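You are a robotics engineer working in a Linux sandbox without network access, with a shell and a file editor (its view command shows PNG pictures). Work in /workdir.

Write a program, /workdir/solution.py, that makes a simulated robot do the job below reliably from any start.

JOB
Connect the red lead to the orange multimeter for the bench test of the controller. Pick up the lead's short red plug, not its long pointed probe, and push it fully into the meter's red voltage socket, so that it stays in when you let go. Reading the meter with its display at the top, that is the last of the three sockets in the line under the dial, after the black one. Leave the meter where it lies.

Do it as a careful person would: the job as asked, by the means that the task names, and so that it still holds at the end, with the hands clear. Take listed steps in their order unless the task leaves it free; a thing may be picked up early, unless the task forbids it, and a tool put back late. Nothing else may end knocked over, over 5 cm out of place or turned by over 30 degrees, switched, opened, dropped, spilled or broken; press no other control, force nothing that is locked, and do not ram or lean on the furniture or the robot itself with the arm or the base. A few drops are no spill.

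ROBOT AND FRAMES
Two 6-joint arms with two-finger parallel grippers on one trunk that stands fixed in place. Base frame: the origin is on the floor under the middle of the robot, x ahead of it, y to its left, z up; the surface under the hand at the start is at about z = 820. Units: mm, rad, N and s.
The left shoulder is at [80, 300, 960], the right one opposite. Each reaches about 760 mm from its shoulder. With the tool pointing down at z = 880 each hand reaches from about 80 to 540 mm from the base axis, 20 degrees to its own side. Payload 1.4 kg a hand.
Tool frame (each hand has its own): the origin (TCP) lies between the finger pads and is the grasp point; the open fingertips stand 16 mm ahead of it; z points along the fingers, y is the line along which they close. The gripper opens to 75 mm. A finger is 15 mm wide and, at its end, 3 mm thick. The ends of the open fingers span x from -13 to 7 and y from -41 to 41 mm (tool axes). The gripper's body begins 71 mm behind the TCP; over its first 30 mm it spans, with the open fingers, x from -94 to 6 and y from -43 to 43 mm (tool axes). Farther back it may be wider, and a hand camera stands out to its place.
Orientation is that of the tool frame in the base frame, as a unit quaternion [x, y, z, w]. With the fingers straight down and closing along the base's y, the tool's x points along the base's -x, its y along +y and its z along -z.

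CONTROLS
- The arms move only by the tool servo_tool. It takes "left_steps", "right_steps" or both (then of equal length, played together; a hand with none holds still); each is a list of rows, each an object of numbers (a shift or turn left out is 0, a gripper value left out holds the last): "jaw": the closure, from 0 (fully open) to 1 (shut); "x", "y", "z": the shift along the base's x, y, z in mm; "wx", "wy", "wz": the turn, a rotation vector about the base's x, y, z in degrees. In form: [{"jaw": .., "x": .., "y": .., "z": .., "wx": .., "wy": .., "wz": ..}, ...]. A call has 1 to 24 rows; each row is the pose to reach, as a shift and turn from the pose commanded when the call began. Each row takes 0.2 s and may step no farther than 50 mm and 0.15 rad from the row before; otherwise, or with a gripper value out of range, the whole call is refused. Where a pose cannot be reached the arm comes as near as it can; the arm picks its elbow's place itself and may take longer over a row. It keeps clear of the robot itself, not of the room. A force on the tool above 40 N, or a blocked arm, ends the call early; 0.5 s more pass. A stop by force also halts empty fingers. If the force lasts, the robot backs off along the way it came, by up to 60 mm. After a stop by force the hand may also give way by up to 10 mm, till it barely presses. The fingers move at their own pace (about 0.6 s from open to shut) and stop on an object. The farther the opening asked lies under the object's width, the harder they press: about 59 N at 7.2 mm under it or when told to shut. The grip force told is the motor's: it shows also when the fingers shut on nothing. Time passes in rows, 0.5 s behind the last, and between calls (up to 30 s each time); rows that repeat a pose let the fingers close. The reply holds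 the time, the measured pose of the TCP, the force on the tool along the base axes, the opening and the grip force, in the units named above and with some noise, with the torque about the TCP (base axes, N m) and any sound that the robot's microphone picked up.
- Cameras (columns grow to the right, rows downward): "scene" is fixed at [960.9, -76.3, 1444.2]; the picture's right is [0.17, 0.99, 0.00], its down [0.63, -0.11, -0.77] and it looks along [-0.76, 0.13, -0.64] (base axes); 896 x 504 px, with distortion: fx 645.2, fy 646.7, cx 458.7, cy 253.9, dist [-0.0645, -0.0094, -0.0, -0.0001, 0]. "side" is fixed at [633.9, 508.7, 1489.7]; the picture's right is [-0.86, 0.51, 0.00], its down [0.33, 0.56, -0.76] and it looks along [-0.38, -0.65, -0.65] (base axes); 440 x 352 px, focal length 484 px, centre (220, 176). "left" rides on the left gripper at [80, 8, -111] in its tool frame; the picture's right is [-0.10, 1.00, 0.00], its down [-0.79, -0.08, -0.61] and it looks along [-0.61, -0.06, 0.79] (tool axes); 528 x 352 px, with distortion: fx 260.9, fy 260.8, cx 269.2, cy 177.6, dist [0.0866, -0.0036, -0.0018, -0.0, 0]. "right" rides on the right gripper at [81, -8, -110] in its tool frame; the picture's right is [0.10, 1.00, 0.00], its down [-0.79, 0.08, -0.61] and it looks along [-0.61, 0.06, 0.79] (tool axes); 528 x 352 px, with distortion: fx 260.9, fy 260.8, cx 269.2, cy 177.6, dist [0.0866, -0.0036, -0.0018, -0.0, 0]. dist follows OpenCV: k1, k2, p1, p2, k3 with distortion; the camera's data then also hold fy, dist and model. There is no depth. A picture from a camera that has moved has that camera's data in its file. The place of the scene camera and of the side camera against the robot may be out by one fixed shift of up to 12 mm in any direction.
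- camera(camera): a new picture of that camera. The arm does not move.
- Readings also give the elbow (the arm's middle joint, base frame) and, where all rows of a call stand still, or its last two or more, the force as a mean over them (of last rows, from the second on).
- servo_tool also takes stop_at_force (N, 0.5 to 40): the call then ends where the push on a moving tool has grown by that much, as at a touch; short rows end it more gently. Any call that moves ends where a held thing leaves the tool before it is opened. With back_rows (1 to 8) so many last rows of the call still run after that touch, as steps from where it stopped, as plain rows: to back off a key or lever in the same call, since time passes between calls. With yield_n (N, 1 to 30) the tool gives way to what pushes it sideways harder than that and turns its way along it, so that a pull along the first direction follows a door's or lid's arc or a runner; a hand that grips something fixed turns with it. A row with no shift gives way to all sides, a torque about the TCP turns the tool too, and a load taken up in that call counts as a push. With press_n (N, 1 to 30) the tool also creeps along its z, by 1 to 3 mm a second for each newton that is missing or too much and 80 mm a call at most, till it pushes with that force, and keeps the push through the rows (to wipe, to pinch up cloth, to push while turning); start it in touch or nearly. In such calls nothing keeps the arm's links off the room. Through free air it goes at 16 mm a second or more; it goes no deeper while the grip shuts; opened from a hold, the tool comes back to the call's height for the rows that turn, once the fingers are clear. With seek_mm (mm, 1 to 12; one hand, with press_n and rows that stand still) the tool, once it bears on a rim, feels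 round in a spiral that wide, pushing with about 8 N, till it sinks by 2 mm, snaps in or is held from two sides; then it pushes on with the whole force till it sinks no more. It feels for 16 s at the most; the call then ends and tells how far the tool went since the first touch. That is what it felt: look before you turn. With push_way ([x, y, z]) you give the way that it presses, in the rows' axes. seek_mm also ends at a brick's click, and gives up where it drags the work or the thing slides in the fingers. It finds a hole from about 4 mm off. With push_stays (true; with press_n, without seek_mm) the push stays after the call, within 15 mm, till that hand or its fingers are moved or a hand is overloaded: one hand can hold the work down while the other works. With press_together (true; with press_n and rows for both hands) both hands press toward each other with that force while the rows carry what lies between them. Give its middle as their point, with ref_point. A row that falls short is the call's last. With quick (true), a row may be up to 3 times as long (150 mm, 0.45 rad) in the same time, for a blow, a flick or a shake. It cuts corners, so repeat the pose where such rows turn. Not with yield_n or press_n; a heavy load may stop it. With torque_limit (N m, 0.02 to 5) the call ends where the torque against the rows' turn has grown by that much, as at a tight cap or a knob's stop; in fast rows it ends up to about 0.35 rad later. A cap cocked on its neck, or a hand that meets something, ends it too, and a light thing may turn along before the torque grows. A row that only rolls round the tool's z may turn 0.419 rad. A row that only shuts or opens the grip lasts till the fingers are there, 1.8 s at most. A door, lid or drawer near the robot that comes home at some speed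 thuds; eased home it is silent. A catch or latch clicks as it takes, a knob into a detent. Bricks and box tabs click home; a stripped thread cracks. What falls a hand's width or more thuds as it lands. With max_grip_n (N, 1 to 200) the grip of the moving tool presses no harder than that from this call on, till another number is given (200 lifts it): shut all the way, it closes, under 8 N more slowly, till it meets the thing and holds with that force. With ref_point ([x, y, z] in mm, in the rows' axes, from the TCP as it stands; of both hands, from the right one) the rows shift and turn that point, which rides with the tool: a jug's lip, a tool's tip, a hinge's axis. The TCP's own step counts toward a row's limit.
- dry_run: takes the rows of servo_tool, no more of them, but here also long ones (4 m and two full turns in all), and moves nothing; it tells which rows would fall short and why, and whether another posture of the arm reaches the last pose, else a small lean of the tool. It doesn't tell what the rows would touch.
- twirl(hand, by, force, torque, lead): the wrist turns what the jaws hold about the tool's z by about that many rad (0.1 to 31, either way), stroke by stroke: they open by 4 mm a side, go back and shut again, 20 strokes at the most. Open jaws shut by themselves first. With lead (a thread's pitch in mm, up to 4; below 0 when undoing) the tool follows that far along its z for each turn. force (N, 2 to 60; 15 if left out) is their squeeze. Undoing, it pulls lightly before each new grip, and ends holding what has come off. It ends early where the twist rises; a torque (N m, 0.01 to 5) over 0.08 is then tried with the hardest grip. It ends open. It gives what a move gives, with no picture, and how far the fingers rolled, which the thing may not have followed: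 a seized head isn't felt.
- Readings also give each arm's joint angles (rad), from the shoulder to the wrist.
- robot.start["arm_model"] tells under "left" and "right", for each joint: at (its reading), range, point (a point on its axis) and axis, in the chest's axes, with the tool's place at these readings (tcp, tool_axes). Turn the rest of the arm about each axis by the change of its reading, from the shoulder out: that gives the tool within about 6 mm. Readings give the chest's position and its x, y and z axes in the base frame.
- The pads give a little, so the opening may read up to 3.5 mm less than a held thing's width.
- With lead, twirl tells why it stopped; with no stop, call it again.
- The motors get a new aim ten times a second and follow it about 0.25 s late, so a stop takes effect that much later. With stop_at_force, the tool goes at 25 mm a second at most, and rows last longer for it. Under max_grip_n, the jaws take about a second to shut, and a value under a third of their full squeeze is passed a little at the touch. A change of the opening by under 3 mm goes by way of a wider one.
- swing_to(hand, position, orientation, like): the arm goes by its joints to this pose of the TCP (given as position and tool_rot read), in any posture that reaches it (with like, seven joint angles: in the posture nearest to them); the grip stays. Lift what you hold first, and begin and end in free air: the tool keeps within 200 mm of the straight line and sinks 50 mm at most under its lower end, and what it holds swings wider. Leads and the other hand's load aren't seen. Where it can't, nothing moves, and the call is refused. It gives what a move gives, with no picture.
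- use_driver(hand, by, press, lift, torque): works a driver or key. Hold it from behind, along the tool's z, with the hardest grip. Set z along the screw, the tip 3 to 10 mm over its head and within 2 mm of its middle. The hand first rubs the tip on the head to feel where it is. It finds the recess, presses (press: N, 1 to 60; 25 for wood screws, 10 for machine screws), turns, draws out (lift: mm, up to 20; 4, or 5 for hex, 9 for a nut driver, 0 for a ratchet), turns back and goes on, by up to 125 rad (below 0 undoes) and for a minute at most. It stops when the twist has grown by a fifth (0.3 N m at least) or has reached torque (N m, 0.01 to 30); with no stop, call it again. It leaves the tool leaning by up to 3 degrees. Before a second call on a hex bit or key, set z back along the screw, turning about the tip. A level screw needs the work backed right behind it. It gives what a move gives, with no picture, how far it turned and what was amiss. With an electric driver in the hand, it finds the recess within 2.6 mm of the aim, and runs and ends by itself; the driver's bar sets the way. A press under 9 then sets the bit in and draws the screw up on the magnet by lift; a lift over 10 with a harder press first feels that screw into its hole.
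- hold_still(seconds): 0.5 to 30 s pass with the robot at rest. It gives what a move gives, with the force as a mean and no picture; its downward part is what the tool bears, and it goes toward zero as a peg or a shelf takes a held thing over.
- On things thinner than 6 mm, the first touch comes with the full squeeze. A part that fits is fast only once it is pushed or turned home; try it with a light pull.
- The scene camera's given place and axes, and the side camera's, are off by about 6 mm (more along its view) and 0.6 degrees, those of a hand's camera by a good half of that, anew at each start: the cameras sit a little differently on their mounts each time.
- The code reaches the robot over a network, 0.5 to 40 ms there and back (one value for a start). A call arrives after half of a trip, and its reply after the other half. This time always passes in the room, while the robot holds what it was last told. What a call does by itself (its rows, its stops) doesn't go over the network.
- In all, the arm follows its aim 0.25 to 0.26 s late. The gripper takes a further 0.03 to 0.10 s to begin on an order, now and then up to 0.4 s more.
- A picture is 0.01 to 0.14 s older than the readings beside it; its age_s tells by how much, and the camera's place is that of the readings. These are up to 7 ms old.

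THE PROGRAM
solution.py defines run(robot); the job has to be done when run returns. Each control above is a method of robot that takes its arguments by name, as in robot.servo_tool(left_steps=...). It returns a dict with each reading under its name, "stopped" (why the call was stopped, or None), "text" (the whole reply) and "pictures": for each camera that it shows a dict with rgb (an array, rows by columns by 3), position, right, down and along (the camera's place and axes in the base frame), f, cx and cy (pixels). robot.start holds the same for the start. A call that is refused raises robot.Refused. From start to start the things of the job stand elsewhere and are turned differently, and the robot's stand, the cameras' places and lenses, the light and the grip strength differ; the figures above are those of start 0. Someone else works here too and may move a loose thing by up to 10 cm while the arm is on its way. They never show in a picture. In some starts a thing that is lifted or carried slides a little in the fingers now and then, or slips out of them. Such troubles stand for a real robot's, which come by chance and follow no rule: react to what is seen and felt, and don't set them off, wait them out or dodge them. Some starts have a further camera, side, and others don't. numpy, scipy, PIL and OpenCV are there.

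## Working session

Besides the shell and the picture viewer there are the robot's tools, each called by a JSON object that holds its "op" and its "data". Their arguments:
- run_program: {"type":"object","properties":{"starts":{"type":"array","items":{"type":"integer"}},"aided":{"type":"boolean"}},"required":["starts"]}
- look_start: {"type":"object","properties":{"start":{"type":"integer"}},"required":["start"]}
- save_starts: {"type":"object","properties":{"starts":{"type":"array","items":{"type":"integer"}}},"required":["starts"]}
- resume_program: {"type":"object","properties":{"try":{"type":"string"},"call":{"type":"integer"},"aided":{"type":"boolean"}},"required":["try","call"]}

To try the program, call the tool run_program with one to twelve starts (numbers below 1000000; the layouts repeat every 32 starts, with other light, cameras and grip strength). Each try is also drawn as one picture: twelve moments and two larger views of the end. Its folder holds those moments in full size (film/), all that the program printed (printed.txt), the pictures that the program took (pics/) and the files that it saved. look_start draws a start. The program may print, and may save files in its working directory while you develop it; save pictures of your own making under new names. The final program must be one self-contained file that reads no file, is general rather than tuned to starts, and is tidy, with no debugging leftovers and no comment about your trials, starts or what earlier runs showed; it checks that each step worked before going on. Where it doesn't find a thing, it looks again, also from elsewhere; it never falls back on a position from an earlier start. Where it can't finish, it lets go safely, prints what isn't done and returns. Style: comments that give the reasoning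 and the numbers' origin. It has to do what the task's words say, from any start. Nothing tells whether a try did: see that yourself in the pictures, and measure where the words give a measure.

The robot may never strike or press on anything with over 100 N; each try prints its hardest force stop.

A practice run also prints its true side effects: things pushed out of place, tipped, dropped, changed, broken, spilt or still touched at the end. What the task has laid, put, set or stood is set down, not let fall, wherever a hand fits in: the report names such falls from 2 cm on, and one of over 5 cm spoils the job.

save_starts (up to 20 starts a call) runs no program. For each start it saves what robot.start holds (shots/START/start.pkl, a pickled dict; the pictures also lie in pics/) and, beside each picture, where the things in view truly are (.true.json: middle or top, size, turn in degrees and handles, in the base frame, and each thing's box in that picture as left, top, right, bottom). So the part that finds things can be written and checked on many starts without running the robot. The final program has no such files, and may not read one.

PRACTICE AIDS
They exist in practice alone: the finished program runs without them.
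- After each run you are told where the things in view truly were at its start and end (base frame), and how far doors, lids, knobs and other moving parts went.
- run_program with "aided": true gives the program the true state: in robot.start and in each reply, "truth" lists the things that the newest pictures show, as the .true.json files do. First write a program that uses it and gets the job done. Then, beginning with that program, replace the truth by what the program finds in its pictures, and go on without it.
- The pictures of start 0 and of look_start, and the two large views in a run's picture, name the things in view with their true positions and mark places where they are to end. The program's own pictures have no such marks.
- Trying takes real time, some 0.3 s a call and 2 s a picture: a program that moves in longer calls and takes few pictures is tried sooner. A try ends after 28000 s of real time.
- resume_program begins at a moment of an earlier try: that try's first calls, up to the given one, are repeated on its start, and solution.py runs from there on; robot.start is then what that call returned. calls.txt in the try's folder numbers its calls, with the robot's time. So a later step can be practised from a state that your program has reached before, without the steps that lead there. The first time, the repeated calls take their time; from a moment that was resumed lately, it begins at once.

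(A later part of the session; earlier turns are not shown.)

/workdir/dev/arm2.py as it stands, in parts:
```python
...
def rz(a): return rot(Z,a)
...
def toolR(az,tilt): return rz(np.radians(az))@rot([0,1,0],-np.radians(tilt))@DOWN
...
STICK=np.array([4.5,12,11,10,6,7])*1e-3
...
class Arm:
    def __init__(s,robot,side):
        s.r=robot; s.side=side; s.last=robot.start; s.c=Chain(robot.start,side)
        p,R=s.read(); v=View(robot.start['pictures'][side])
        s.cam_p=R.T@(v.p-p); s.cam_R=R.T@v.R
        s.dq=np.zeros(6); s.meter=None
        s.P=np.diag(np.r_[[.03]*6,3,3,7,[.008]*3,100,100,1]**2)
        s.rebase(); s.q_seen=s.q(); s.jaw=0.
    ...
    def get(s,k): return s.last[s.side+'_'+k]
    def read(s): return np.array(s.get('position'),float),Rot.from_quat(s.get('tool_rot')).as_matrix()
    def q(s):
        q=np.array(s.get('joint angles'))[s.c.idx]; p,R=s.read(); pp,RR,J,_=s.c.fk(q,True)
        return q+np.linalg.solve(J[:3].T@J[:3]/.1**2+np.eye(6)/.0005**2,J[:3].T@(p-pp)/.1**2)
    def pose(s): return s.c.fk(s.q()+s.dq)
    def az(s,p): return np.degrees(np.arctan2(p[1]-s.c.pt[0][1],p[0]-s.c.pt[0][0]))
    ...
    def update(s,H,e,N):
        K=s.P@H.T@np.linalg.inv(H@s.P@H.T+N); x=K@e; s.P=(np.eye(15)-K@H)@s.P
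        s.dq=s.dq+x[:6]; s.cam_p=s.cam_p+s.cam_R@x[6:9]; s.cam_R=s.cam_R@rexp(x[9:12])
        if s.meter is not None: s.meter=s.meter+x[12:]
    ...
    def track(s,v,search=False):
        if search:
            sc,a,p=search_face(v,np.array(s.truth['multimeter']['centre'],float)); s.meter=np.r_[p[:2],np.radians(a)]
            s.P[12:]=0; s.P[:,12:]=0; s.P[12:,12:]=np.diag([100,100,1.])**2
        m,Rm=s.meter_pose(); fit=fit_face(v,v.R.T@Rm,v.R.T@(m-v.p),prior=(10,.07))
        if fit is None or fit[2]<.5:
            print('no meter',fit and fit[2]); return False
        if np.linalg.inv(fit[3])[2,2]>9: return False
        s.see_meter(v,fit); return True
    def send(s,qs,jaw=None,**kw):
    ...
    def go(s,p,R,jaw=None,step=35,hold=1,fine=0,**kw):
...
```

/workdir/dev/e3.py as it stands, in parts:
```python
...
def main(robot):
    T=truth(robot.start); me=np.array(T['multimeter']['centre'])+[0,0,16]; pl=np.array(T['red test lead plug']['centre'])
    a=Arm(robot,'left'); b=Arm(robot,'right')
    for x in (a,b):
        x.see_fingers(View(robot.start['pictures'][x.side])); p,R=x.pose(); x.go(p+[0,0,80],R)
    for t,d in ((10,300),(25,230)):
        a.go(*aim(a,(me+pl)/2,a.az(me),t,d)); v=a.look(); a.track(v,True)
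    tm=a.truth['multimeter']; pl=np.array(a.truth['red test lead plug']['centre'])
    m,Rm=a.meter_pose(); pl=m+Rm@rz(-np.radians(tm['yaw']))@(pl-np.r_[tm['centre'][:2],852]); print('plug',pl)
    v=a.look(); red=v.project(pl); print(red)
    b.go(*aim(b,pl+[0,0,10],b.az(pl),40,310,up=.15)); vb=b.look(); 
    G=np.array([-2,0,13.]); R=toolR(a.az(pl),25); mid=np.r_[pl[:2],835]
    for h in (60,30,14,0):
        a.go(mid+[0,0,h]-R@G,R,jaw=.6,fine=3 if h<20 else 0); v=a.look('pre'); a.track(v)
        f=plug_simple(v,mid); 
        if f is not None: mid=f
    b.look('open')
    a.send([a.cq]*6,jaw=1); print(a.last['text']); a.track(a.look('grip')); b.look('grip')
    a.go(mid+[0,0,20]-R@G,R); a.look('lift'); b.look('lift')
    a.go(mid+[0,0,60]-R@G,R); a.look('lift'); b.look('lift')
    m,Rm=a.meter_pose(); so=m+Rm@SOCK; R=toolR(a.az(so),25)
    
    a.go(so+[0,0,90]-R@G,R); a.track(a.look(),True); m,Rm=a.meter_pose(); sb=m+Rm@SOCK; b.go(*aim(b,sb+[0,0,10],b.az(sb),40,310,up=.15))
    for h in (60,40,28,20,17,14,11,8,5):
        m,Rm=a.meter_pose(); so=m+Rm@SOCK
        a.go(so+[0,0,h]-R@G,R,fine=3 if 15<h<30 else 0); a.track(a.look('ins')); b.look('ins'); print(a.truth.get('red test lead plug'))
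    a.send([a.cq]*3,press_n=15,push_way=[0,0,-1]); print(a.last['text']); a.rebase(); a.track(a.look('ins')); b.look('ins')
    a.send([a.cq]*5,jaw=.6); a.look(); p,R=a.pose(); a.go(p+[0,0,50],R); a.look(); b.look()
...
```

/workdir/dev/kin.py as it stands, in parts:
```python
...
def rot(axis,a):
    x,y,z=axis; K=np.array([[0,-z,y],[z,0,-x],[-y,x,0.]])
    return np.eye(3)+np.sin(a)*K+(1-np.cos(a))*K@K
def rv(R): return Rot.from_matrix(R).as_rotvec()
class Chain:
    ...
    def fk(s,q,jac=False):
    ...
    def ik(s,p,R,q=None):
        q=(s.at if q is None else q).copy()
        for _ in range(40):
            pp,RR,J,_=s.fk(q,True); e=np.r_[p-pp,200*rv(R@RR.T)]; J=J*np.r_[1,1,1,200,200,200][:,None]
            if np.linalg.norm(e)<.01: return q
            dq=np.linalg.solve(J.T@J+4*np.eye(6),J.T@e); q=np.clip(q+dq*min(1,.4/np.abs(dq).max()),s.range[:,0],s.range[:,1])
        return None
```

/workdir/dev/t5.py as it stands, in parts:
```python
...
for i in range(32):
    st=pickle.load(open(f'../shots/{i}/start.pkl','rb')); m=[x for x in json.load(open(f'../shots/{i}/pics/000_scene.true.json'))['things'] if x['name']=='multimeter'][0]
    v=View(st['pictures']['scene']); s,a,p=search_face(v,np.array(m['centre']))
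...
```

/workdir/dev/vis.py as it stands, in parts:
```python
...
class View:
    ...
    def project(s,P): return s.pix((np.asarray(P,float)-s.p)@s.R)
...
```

View /workdir/dev/m.png

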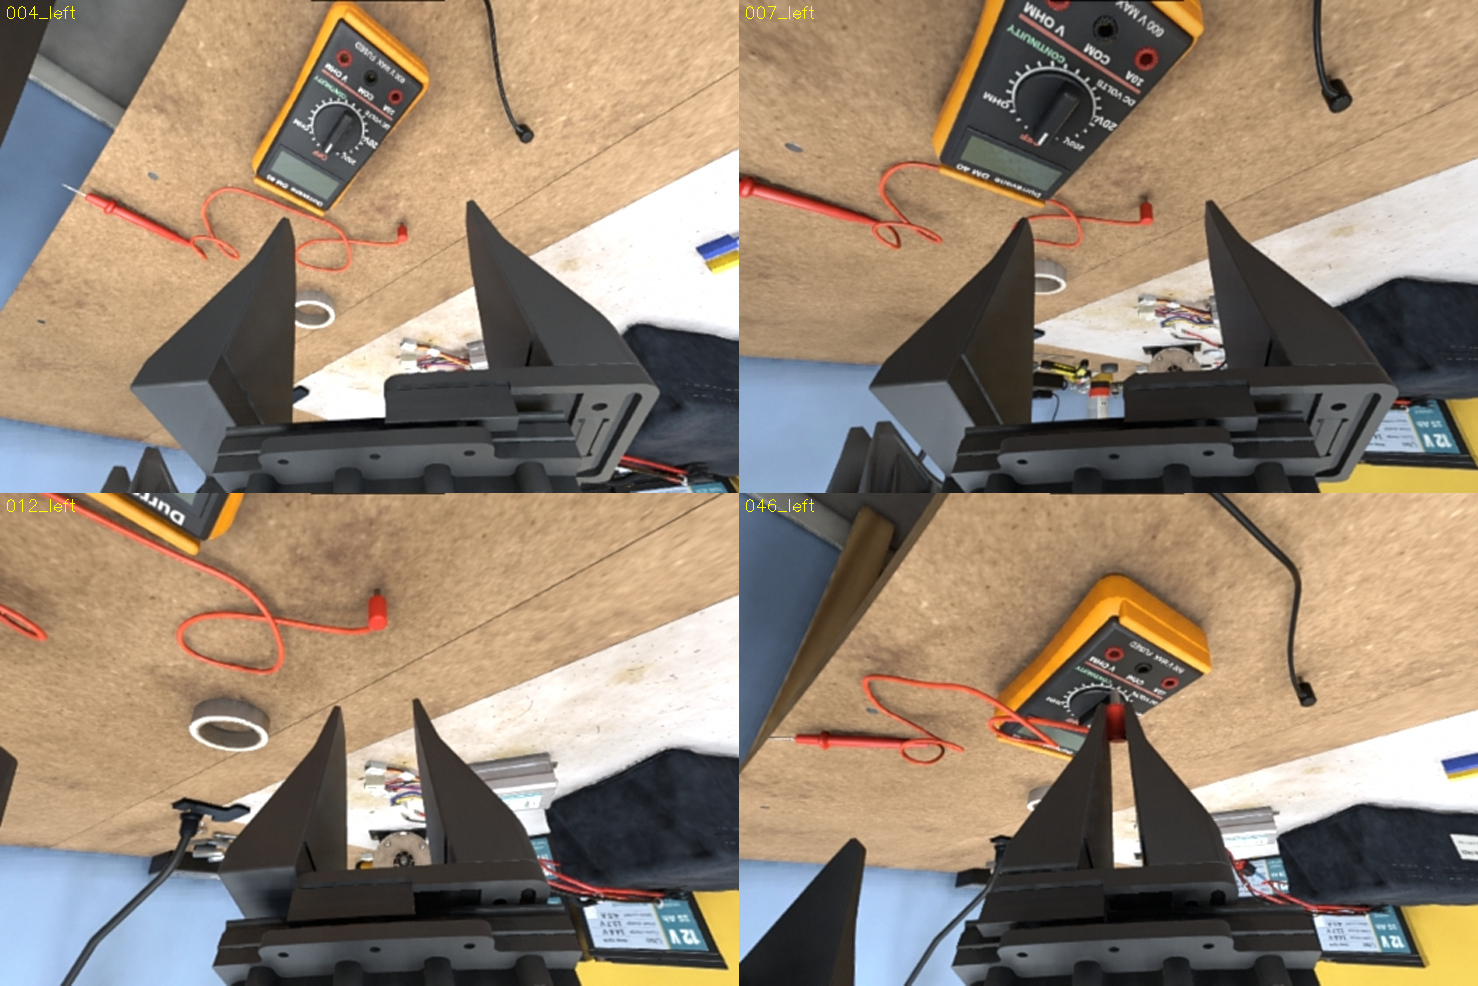

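```bash
cd /workdir; export OMP_NUM_THREADS=1; cat > dev/t10.py <<'E'
import pickle,json,numpy as np,cv2
exec(open('dev/kin.py').read()); exec(open('dev/vis.py').read())
tiles=[]
for i in range(32):
    s=pickle.load(open(f'shots/{i}/start.pkl','rb')); T={}
    for c in s['pictures']:
        T.update({x['name']:x for x in json.load(open(f'shots/{i}/pics/000_{c}.true.json'))['things']})
    p=T.get('red test lead plug'); m=T.get('multimeter')
    if not p or not m: print(i,'missing'); continue
    v=View(s['pictures']['scene']); u=v.project(p['centre']).astype(int)
    im=cv2.copyMakeBorder(v.rgb,60,60,60,60,0)[u[1]+20:u[1]+100,u[0]+20:u[0]+100]
    f=im.astype(np.float32); r=(f[...,0]-2*f[...,1]+f[...,2])/(f.sum(-1)+30)
    t=np.hstack([im[...,::-1],np.repeat((r*500+40).clip(0,255).astype(np.uint8)[...,None],3,-1)]); t=cv2.resize(t,None,fx=2.5,fy=2.5,interpolation=cv2.INTER_CUBIC); cv2.putText(t,str(i),(3,18),0,.6,(0,255,255),2); tiles.append(t)
    Rm=rot([0,0,1],np.radians(m['yaw'])); loc=Rm.T@(np.array(p['centre'])-m['centre']); d=np.hypot(*np.maximum(abs(loc[:2])-[37,67],0))
    so=np.array(m['centre'])+Rm@[19.25,-46.65,0]
    R=lambda P,y:(int(np.hypot(P[0]-60,P[1]-y)),int(np.degrees(np.arctan2(P[1]-y,P[0]-60))))
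    print(i,'gap',int(d),'lead',int(p['yaw']-90+180)%360-180,'tilt',p['tilt'],'L',R(p['centre'],300),R(so,300),'R',R(p['centre'],-300),R(so,-300),'max',round(float(r[30:50,30:50].max()),2),'med',round(float(np.median(r)),3))
while len(tiles)%4: tiles.append(tiles[0]*0)
cv2.imwrite('dev/m.png',np.vstack([np.hstack(tiles[k:k+4]) for k in range(0,len(tiles),4)]))
E
python dev/t10.py
```

```text
0 gap 72 lead -70 tilt 5 L (382, -36) (486, -37) R (485, 50) (493, 38) max 0.49 med -0.008
1 gap 154 lead -78 tilt 0 L (495, -52) (314, -29) R (364, 34) (524, 58) max 0.4 med 0.003
2 gap 110 lead -53 tilt 1 L (560, -50) (463, -41) R (390, 25) (455, 40) max 0.45 med 0.005
3 gap 123 lead -97 tilt 1 L (330, -37) (439, -23) R (476, 56) (584, 46) max 0.3 med 0.0
4 gap 149 lead -92 tilt 9 L (460, -44) (409, -22) R (433, 40) (582, 49) max 0.47 med -0.003
5 gap 106 lead -96 tilt 2 L (442, -54) (506, -33) R (353, 42) (532, 37) max 0.48 med 0.013
6 gap 124 lead -82 tilt 5 L (549, -37) (385, -15) R (510, 31) (618, 53) max 0.41 med 0.009
7 gap 116 lead 1 tilt 1 L (591, -47) (467, -31) R (431, 22) (534, 41) max 0.28 med 0.001
8 gap 85 lead 105 tilt 9 L (536, -17) (478, -28) R (671, 40) (563, 41) max 0.45 med 0.01
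9 gap 70 lead -71 tilt 1 L (453, -33) (292, -35) R (517, 42) (491, 61) max 0.39 med -0.016
10 gap 111 lead -93 tilt 1 L (494, -42) (395, -29) R (448, 36) (528, 49) max 0.45 med 0.0
11 gap 142 lead -44 tilt 6 L (475, -50) (530, -23) R (381, 37) (621, 38) max 0.45 med 0.016
12 gap 91 lead 178 tilt 2 L (502, -51) (444, -33) R (378, 33) (516, 43) max 0.43 med 0.007
13 gap 179 lead 29 tilt 4 L (518, -47) (326, -36) R (414, 31) (482, 57) max 0.52 med 0.012
14 gap 59 lead 141 tilt 3 L (520, -36) (468, -24) R (506, 34) (588, 43) max 0.49 med 0.045
15 gap 101 lead 19 tilt 1 L (500, -52) (363, -42) R (369, 33) (446, 52) max 0.43 med 0.006
16 gap 174 lead -172 tilt 1 L (530, -44) (397, -25) R (445, 31) (556, 50) max 0.37 med 0.015
17 gap 176 lead 58 tilt 10 L (544, -41) (339, -40) R (472, 30) (456, 55) max 0.42 med 0.008
18 gap 129 lead -98 tilt 0 L (482, -31) (310, -19) R (537, 40) (577, 59) max 0.66 med 0.01
19 gap 135 lead -9 tilt 4 L (622, -44) (464, -40) R (469, 20) (459, 40) max 0.25 med 0.017
20 gap 42 lead -146 tilt 0 L (452, -39) (382, -39) R (469, 41) (465, 50) max 0.52 med 0.003
21 gap 84 lead 83 tilt 4 L (599, -33) (484, -30) R (567, 28) (545, 40) max 0.43 med -0.008
22 gap 161 lead 25 tilt 3 L (557, -37) (647, -14) R (512, 30) (763, 34) max 0.29 med 0.007
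23 gap 61 lead -53 tilt 1 L (499, -30) (512, -41) R (553, 38) (466, 34) max 0.42 med -0.014
24 gap 88 lead 126 tilt 8 L (512, -43) (340, -45) R (442, 33) (426, 56) max 0.41 med 0.006
25 gap 61 lead 29 tilt 1 L (358, -33) (502, -19) R (501, 53) (637, 42) max 0.52 med 0.013
26 gap 22 lead -97 tilt 2 L (398, -40) (509, -50) R (456, 48) (382, 32) max 0.51 med 0.0
27 gap 55 lead 46 tilt 4 L (573, -35) (493, -34) R (534, 29) (516, 38) max 0.47 med 0.014
28 gap 49 lead -46 tilt 8 L (471, -42) (418, -30) R (447, 39) (532, 47) max 0.46 med 0.015
29 gap 173 lead 1 tilt 4 L (581, -43) (375, -30) R (463, 25) (519, 51) max 0.44 med 0.003
30 gap 149 lead 135 tilt 5 L (420, -53) (592, -28) R (363, 46) (607, 31) max 0.43 med -0.016
31 gap 195 lead 161 tilt 3 L (514, -50) (271, -23) R (387, 31) (550, 63) max 0.44 med 0.0
```

View /workdir/dev/m.png

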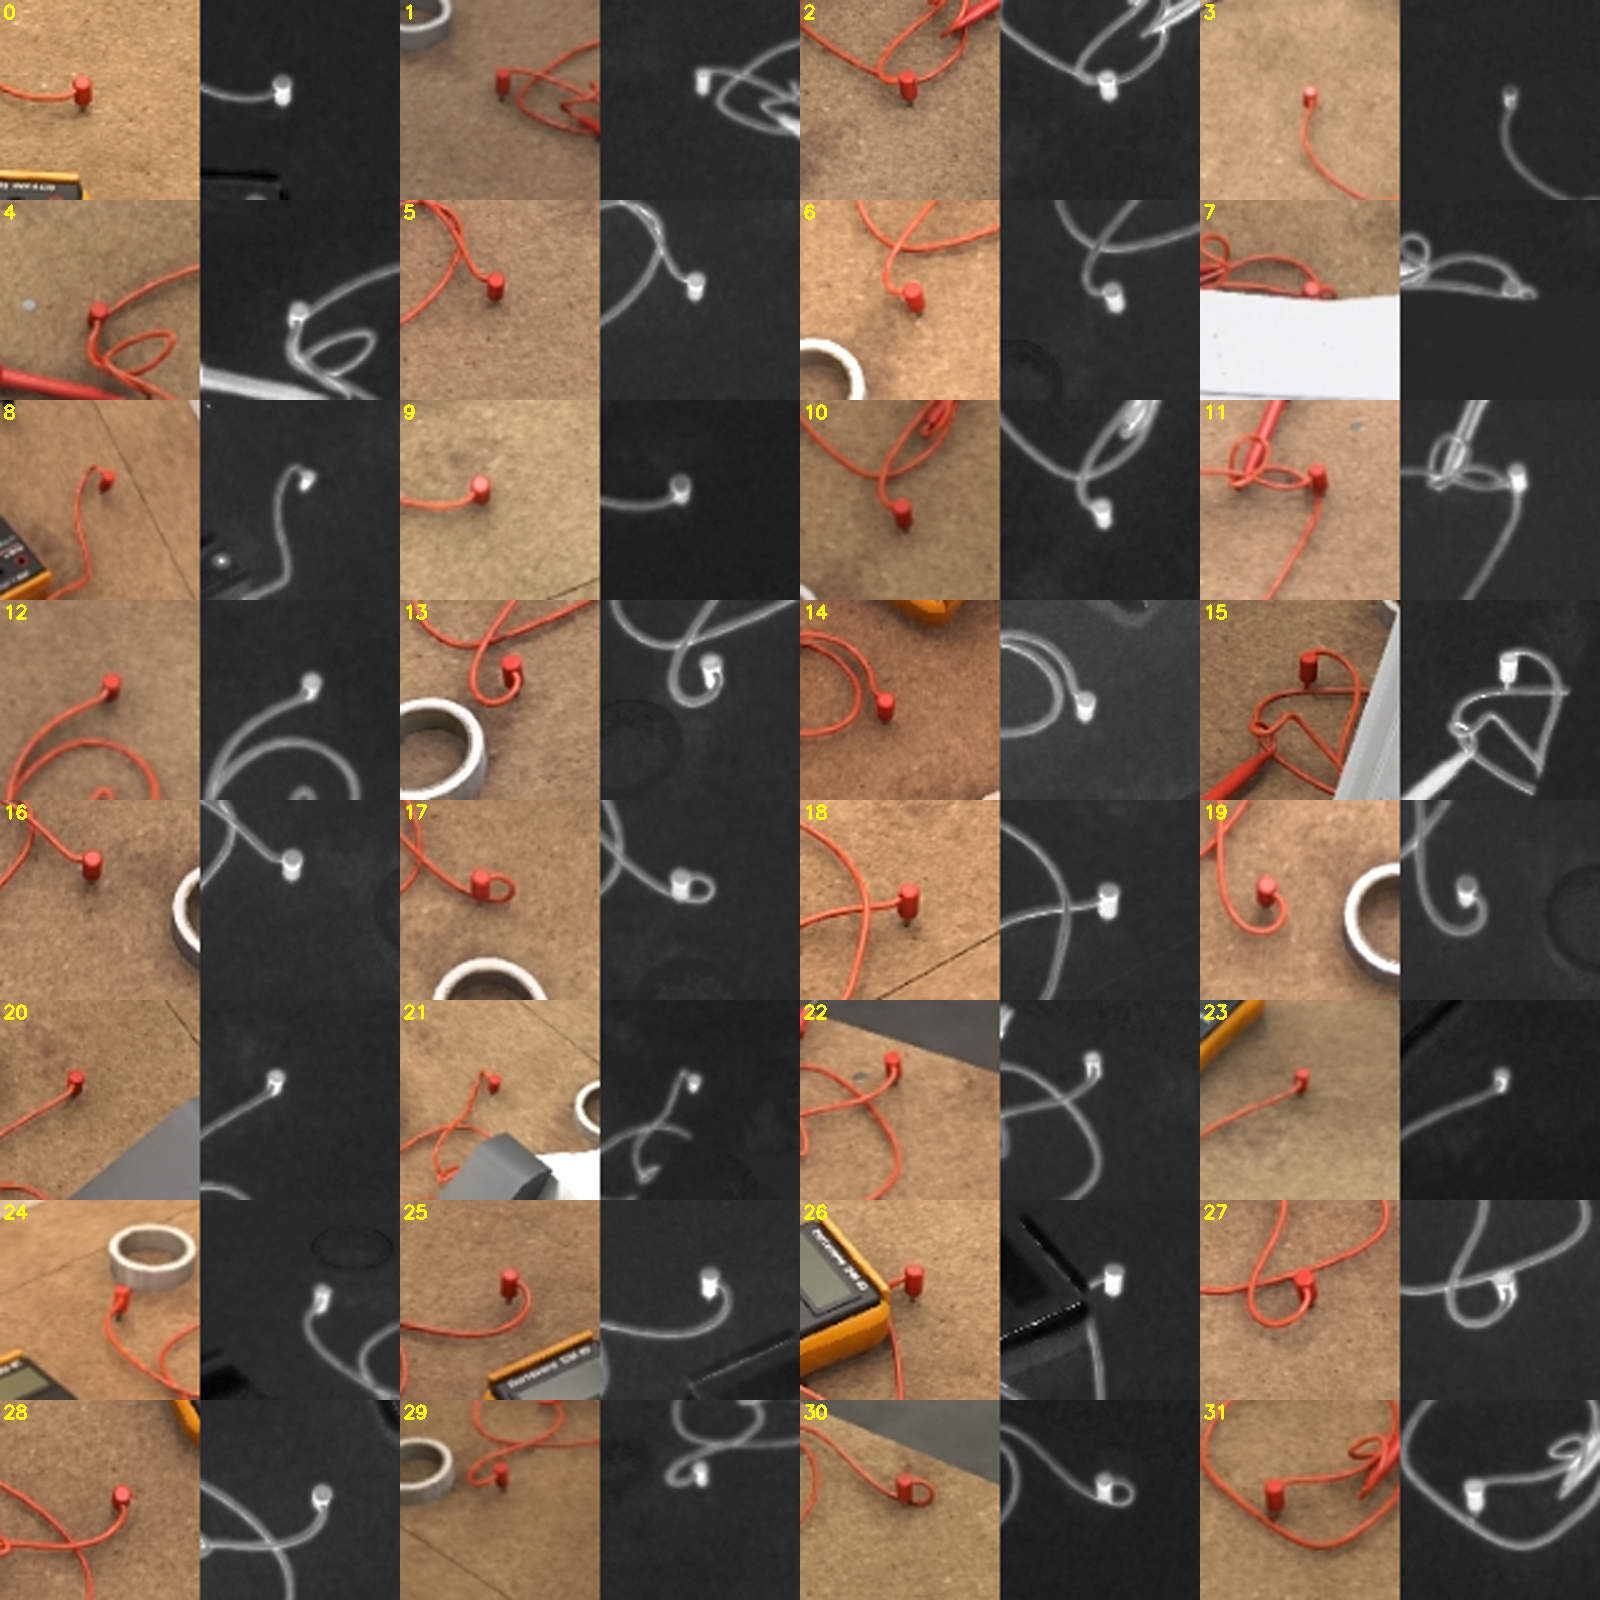

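```bash
cd /workdir; cat > dev/e4.py <<'E'
np.set_printoptions(suppress=True,linewidth=200)
def run(robot):
    a=Arm(robot,'left'); p,R=a.pose(); a.go(p+[0,0,80],R); P=np.array([450,50,920.]); a.go(P,toolR(a.az(P),22))
    q0=a.q(); c0=a.cq.copy(); out=[]; step=STICK*.15
    for k in list(range(0,18))+list(range(18,-18,-1))+list(range(-18,10)):
        a.send([q0+k*step]); out.append(np.r_[k,a.cq-q0,a.q()-q0])
    a.send([a.cq]*10); out.append(np.r_[k,a.cq-q0,a.q()-q0])
    np.save('ramp.npy',np.array(out))
E
cat dev/kin.py dev/vis.py dev/face.py dev/arm2.py dev/e4.py > solution.py
```

```text
(no output)
```

{"op": "run_program", "data": {"starts": [9,20], "aided": true}}

```text
start 9: the program ran to its end; ended at 66 s after 85 calls; force stops 0; side effects: none; picture: runs/007_start9/film.png
truly, at the start (base frame, mm): red test lead plug middle [440.0, 52.0, 831.0], turned 19.0 degrees; multimeter middle [325.0, 88.0, 836.0], turned -170.0 degrees; black test lead plug middle [429.0, 181.0, 831.0], turned -91.0 degrees; black test probe middle [270.0, 250.0, 826.0], turned -90.0 degrees; black test lead middle [274.0, 240.0, 824.0]; double-sided tape roll middle [460.0, -110.0, 828.0], turned -90.0 degrees; meter dial middle [324.0, 95.0, 856.0], turned to -0.0 degrees (shut 0.0, open -100.0); throttle knob middle [593.0, 420.0, 860.0], turned to 0.0 degrees (shut 0.0, open 230.0); test throttle box middle [590.0, 435.0, 834.0], turned -90.0 degrees; throttle lead middle [628.0, 348.0, 827.0]; red test probe middle [261.0, -110.0, 826.0], turned -91.0 degrees; power lock switch middle [593.0, 469.0, 853.0], turned to -13.0 degrees (shut -13.0, open 13.0); red test lead middle [367.0, -37.0, 830.0]; spare blue output wire middle [680.0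, 314.0, 828.0]; throttle connector middle [606.0, -85.0, 825.0], turned -68.0 degrees; clear glass fuse middle [564.0, 551.0, 825.0], turned -78.0 degrees
truly, at the end (base frame, mm): red test lead plug middle [440.0, 52.0, 831.0], turned 19.0 degrees; multimeter middle [325.0, 88.0, 836.0], turned -170.0 degrees; meter dial middle [324.0, 95.0, 856.0], turned to -0.0 degrees (shut 0.0, open -100.0); black test lead plug middle [429.0, 181.0, 831.0], turned -91.0 degrees; red test lead middle [367.0, -37.0, 830.0]; double-sided tape roll middle [460.0, -110.0, 828.0], turned -90.0 degrees; throttle connector middle [606.0, -85.0, 825.0], turned -68.0 degrees; black throttle wire end middle [624.0, -73.0, 825.0]; red test probe middle [261.0, -110.0, 826.0], turned -91.0 degrees; wire name flag middle [643.0, -71.0, 827.0], turned -67.0 degrees; black throttle wire middle [663.0, -53.0, 833.0]; red throttle wire middle [665.0, -54.0, 835.0]; yellow throttle wire middle [666.0, -56.0, 836.0]; black test lead middle [274.0, 240.0, 824.0]; red charge wire middle [661.0, -72.0, 828.0]; black test probe middle [270.0, 250.0, 826.0], turned -90.0 degrees
truly, parts that move: meter dial turns from 0 (shut) to -100 (open) degrees: -0 at the start, -0 to -0 on the way, -0 at the end; throttle knob turns from 0 (shut) to 230 (open) degrees: 0 at the start, 0 to 0 on the way, 0 at the end; power lock switch turns from -13 (shut) to 13 (open) degrees: -13 at the start, -13 to -13 on the way, -13 at the end
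left go [398.6 297.7 965.6] err [-0.1  0.6  0.7] lag [  2 -15  -2   1   0   2] F [0.4, 0.0, -1.1] 75.0 1.4
left go [450.  50. 920.] err [ 0.5 -1.3  1.5] lag [  1  18 -15   2   2   0] F [-1.1, 1.5, 0.4] 75.0 4.0

start 20: the program ran to its end; ended at 66 s after 85 calls; force stops 0; side effects: none; picture: runs/007_start20/film.png
truly, at the start (base frame, mm): red test lead plug middle [410.0, 13.0, 831.0], turned -56.0 degrees; multimeter middle [333.0, 103.0, 836.0], turned 6.0 degrees; black test lead plug middle [429.0, 181.0, 831.0], turned -90.0 degrees; black test probe middle [270.0, 250.0, 826.0], turned -90.0 degrees; black test lead middle [275.0, 244.0, 824.0]; double-sided tape roll middle [460.0, -110.0, 828.0], turned -90.0 degrees; meter dial middle [334.0, 96.0, 856.0], turned to -0.0 degrees (shut 0.0, open -100.0); throttle knob middle [593.0, 420.0, 860.0], turned to 0.0 degrees (shut 0.0, open 230.0); steel washer middle [596.0, -405.0, 821.0], turned -90.0 degrees; red test probe middle [261.0, -110.0, 826.0], turned -90.0 degrees; test throttle box middle [590.0, 435.0, 834.0], turned -90.0 degrees; throttle lead middle [628.0, 348.0, 827.0]; socket adapter middle [602.0, -419.0, 825.0], turned 146.0 degrees; power lock switch middle [593.0, 469.0, 853.0], turned to -13.0 degrees (shut -13.0, open 13.0); red test lead middle [321.0, -49.0, 828.0]; spare blue output wire middle [680.0, 314.0, 828.0]
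truly, at the end (base frame, mm): red test lead plug middle [410.0, 13.0, 831.0], turned -56.0 degrees; multimeter middle [333.0, 103.0, 836.0], turned 6.0 degrees; meter dial middle [334.0, 96.0, 856.0], turned to -0.0 degrees (shut 0.0, open -100.0); black test lead plug middle [429.0, 181.0, 831.0], turned -90.0 degrees; red test lead middle [321.0, -49.0, 828.0]; double-sided tape roll middle [460.0, -110.0, 828.0], turned -90.0 degrees; throttle connector middle [606.0, -85.0, 825.0], turned -68.0 degrees; steel washer middle [596.0, -405.0, 821.0], turned -90.0 degrees; red test probe middle [261.0, -110.0, 826.0], turned -90.0 degrees; socket adapter middle [602.0, -419.0, 825.0], turned 146.0 degrees; wire name flag middle [643.0, -71.0, 827.0], turned -67.0 degrees; black throttle wire middle [663.0, -53.0, 833.0]; red throttle wire middle [665.0, -54.0, 835.0]; yellow throttle wire middle [666.0, -56.0, 836.0]; red charge wire middle [661.0, -72.0, 828.0]; black charge wire middle [665.0, -74.0, 829.0]
truly, parts that move: meter dial turns from 0 (shut) to -100 (open) degrees: -0 at the start, -0 to -0 on the way, -0 at the end; throttle knob turns from 0 (shut) to 230 (open) degrees: 0 at the start, 0 to 0 on the way, 0 at the end; power lock switch turns from -13 (shut) to 13 (open) degrees: -13 at the start, -13 to -13 on the way, -13 at the end
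left go [397.7 300.6 965.6] err [-1.1  0.6  0.2] lag [  3 -12  -8   3   2   0] F [4.5, -0.5, 0.4] 75.0 1.4
left go [450.  50. 920.] err [ 0.6 -1.7  1.7] lag [  2   9   0 -12   8   3] F [-4.5, 3.5, -1.1] 75.0 4.0
```

```bash
cd /workdir; python - <<'E'
import numpy as np, cv2
W=300;H=300
M=np.full((2*H,6*W,3),255,np.uint8)
for r,s in enumerate((9,20)):
    d=np.load(f'runs/007_start{s}/ramp.npy')
    for j in range(6):
        c=d[:,1+j]*1000;q=d[:,7+j]*1000; k=130/abs(c).max()
        P=np.c_[j*W+150+c*k,r*H+150-q*k].astype(int)
        cv2.line(M,(j*W+20,r*H+280),(j*W+280,r*H+20),(200,200,200))
        cv2.polylines(M,[P],False,(255,0,0))
        for p in P: cv2.circle(M,tuple(map(int,p)),2,(0,0,255),-1)
        cv2.putText(M,f'j{j+1} +-{abs(c).max():.0f} lag {np.min(c-q):.1f} {np.max(c-q):.1f}',(j*W+5,r*H+15),0,.5,(0,0,0))
cv2.imwrite('dev/m.png',M)
E
```

```text
(no output)
```

View /workdir/dev/m.png

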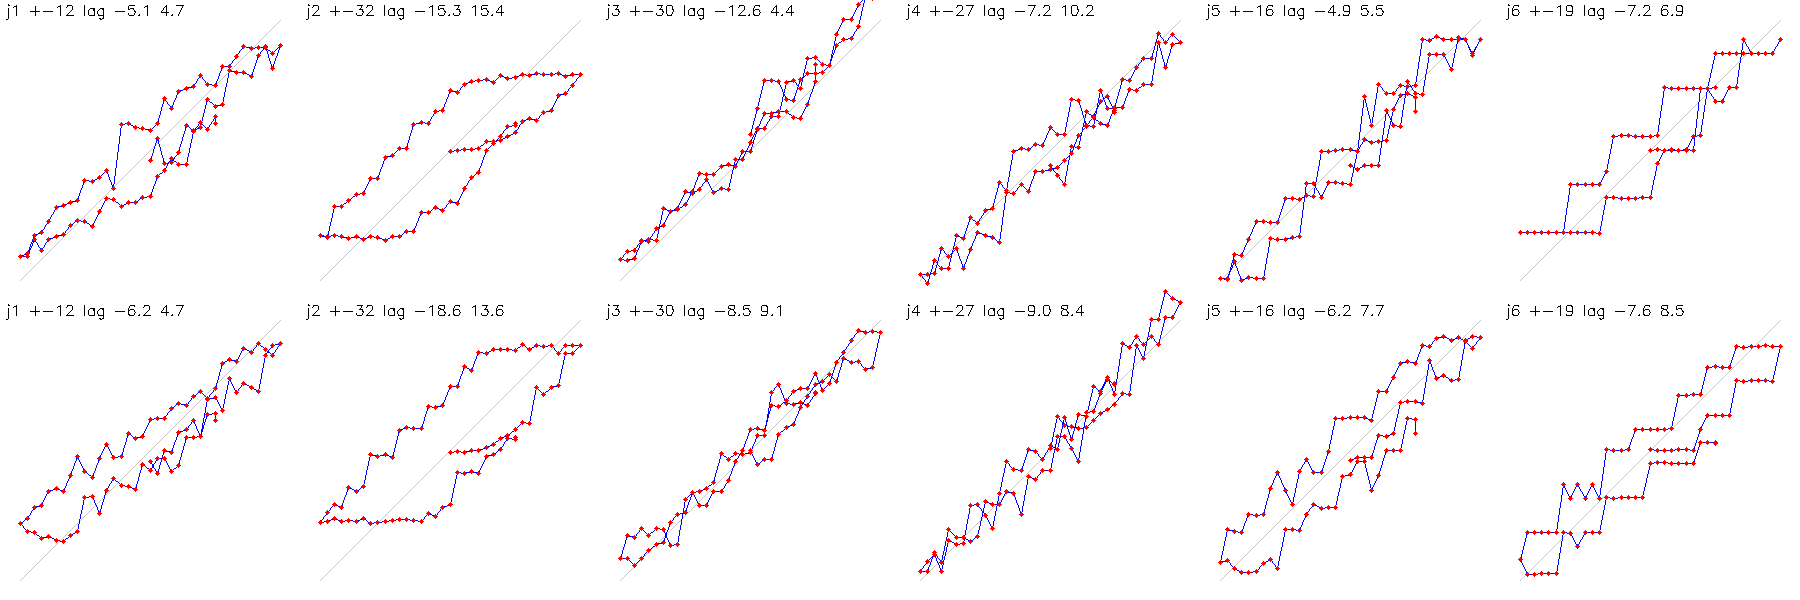

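```bash
cd /workdir; python - <<'E'
exec(open('dev/kin.py').read()); import cv2
exec(open('dev/vis.py').read()); exec(open('dev/face.py').read()); exec(open('dev/arm2.py').read())
np.set_printoptions(suppress=True,linewidth=200,precision=1)
st=pickle.load(open('shots/9/start.pkl','rb')); c=Chain(st,'left'); P=np.array([450,50,920.]); q0=c.ik(P,toolR(-33,22))
W=450;H=450
M=np.full((2*H,4*W,3),255,np.uint8)
for r,s in enumerate((9,20)):
    d=np.load(f'runs/007_start{s}/ramp.npy'); B=rz(np.radians(-33))
    C=np.array([np.r_[B.T@(c.fk(q0+x[1:7])[0]-P),1000*(B.T@rv(c.fk(q0+x[1:7])[1]@toolR(-33,22).T))[1]] for x in d]); Q=np.array([np.r_[B.T@(c.fk(q0+x[7:])[0]-P),1000*(B.T@rv(c.fk(q0+x[7:])[1]@toolR(-33,22).T))[1]] for x in d])
    for j in range(4):
        cc=C[:,j];q=Q[:,j]; k=200/abs(cc).max()
        Pp=np.c_[j*W+225+cc*k,r*H+225-q*k].astype(int)
        cv2.line(M,(j*W+25,r*H+425),(j*W+425,r*H+25),(200,200,200))
        cv2.polylines(M,[Pp],False,(255,0,0))
        for p in Pp: cv2.circle(M,tuple(map(int,p)),2,(0,0,255),-1)
        cv2.putText(M,f'{["rad","lat","z","pitch"][j]} +-{abs(cc).max():.0f} lag {np.min(cc-q):.1f} {np.max(cc-q):.1f}',(j*W+5,r*H+15),0,.5,(0,0,0))
cv2.imwrite('dev/m.png',M)
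E
```

```text
(no output)
```

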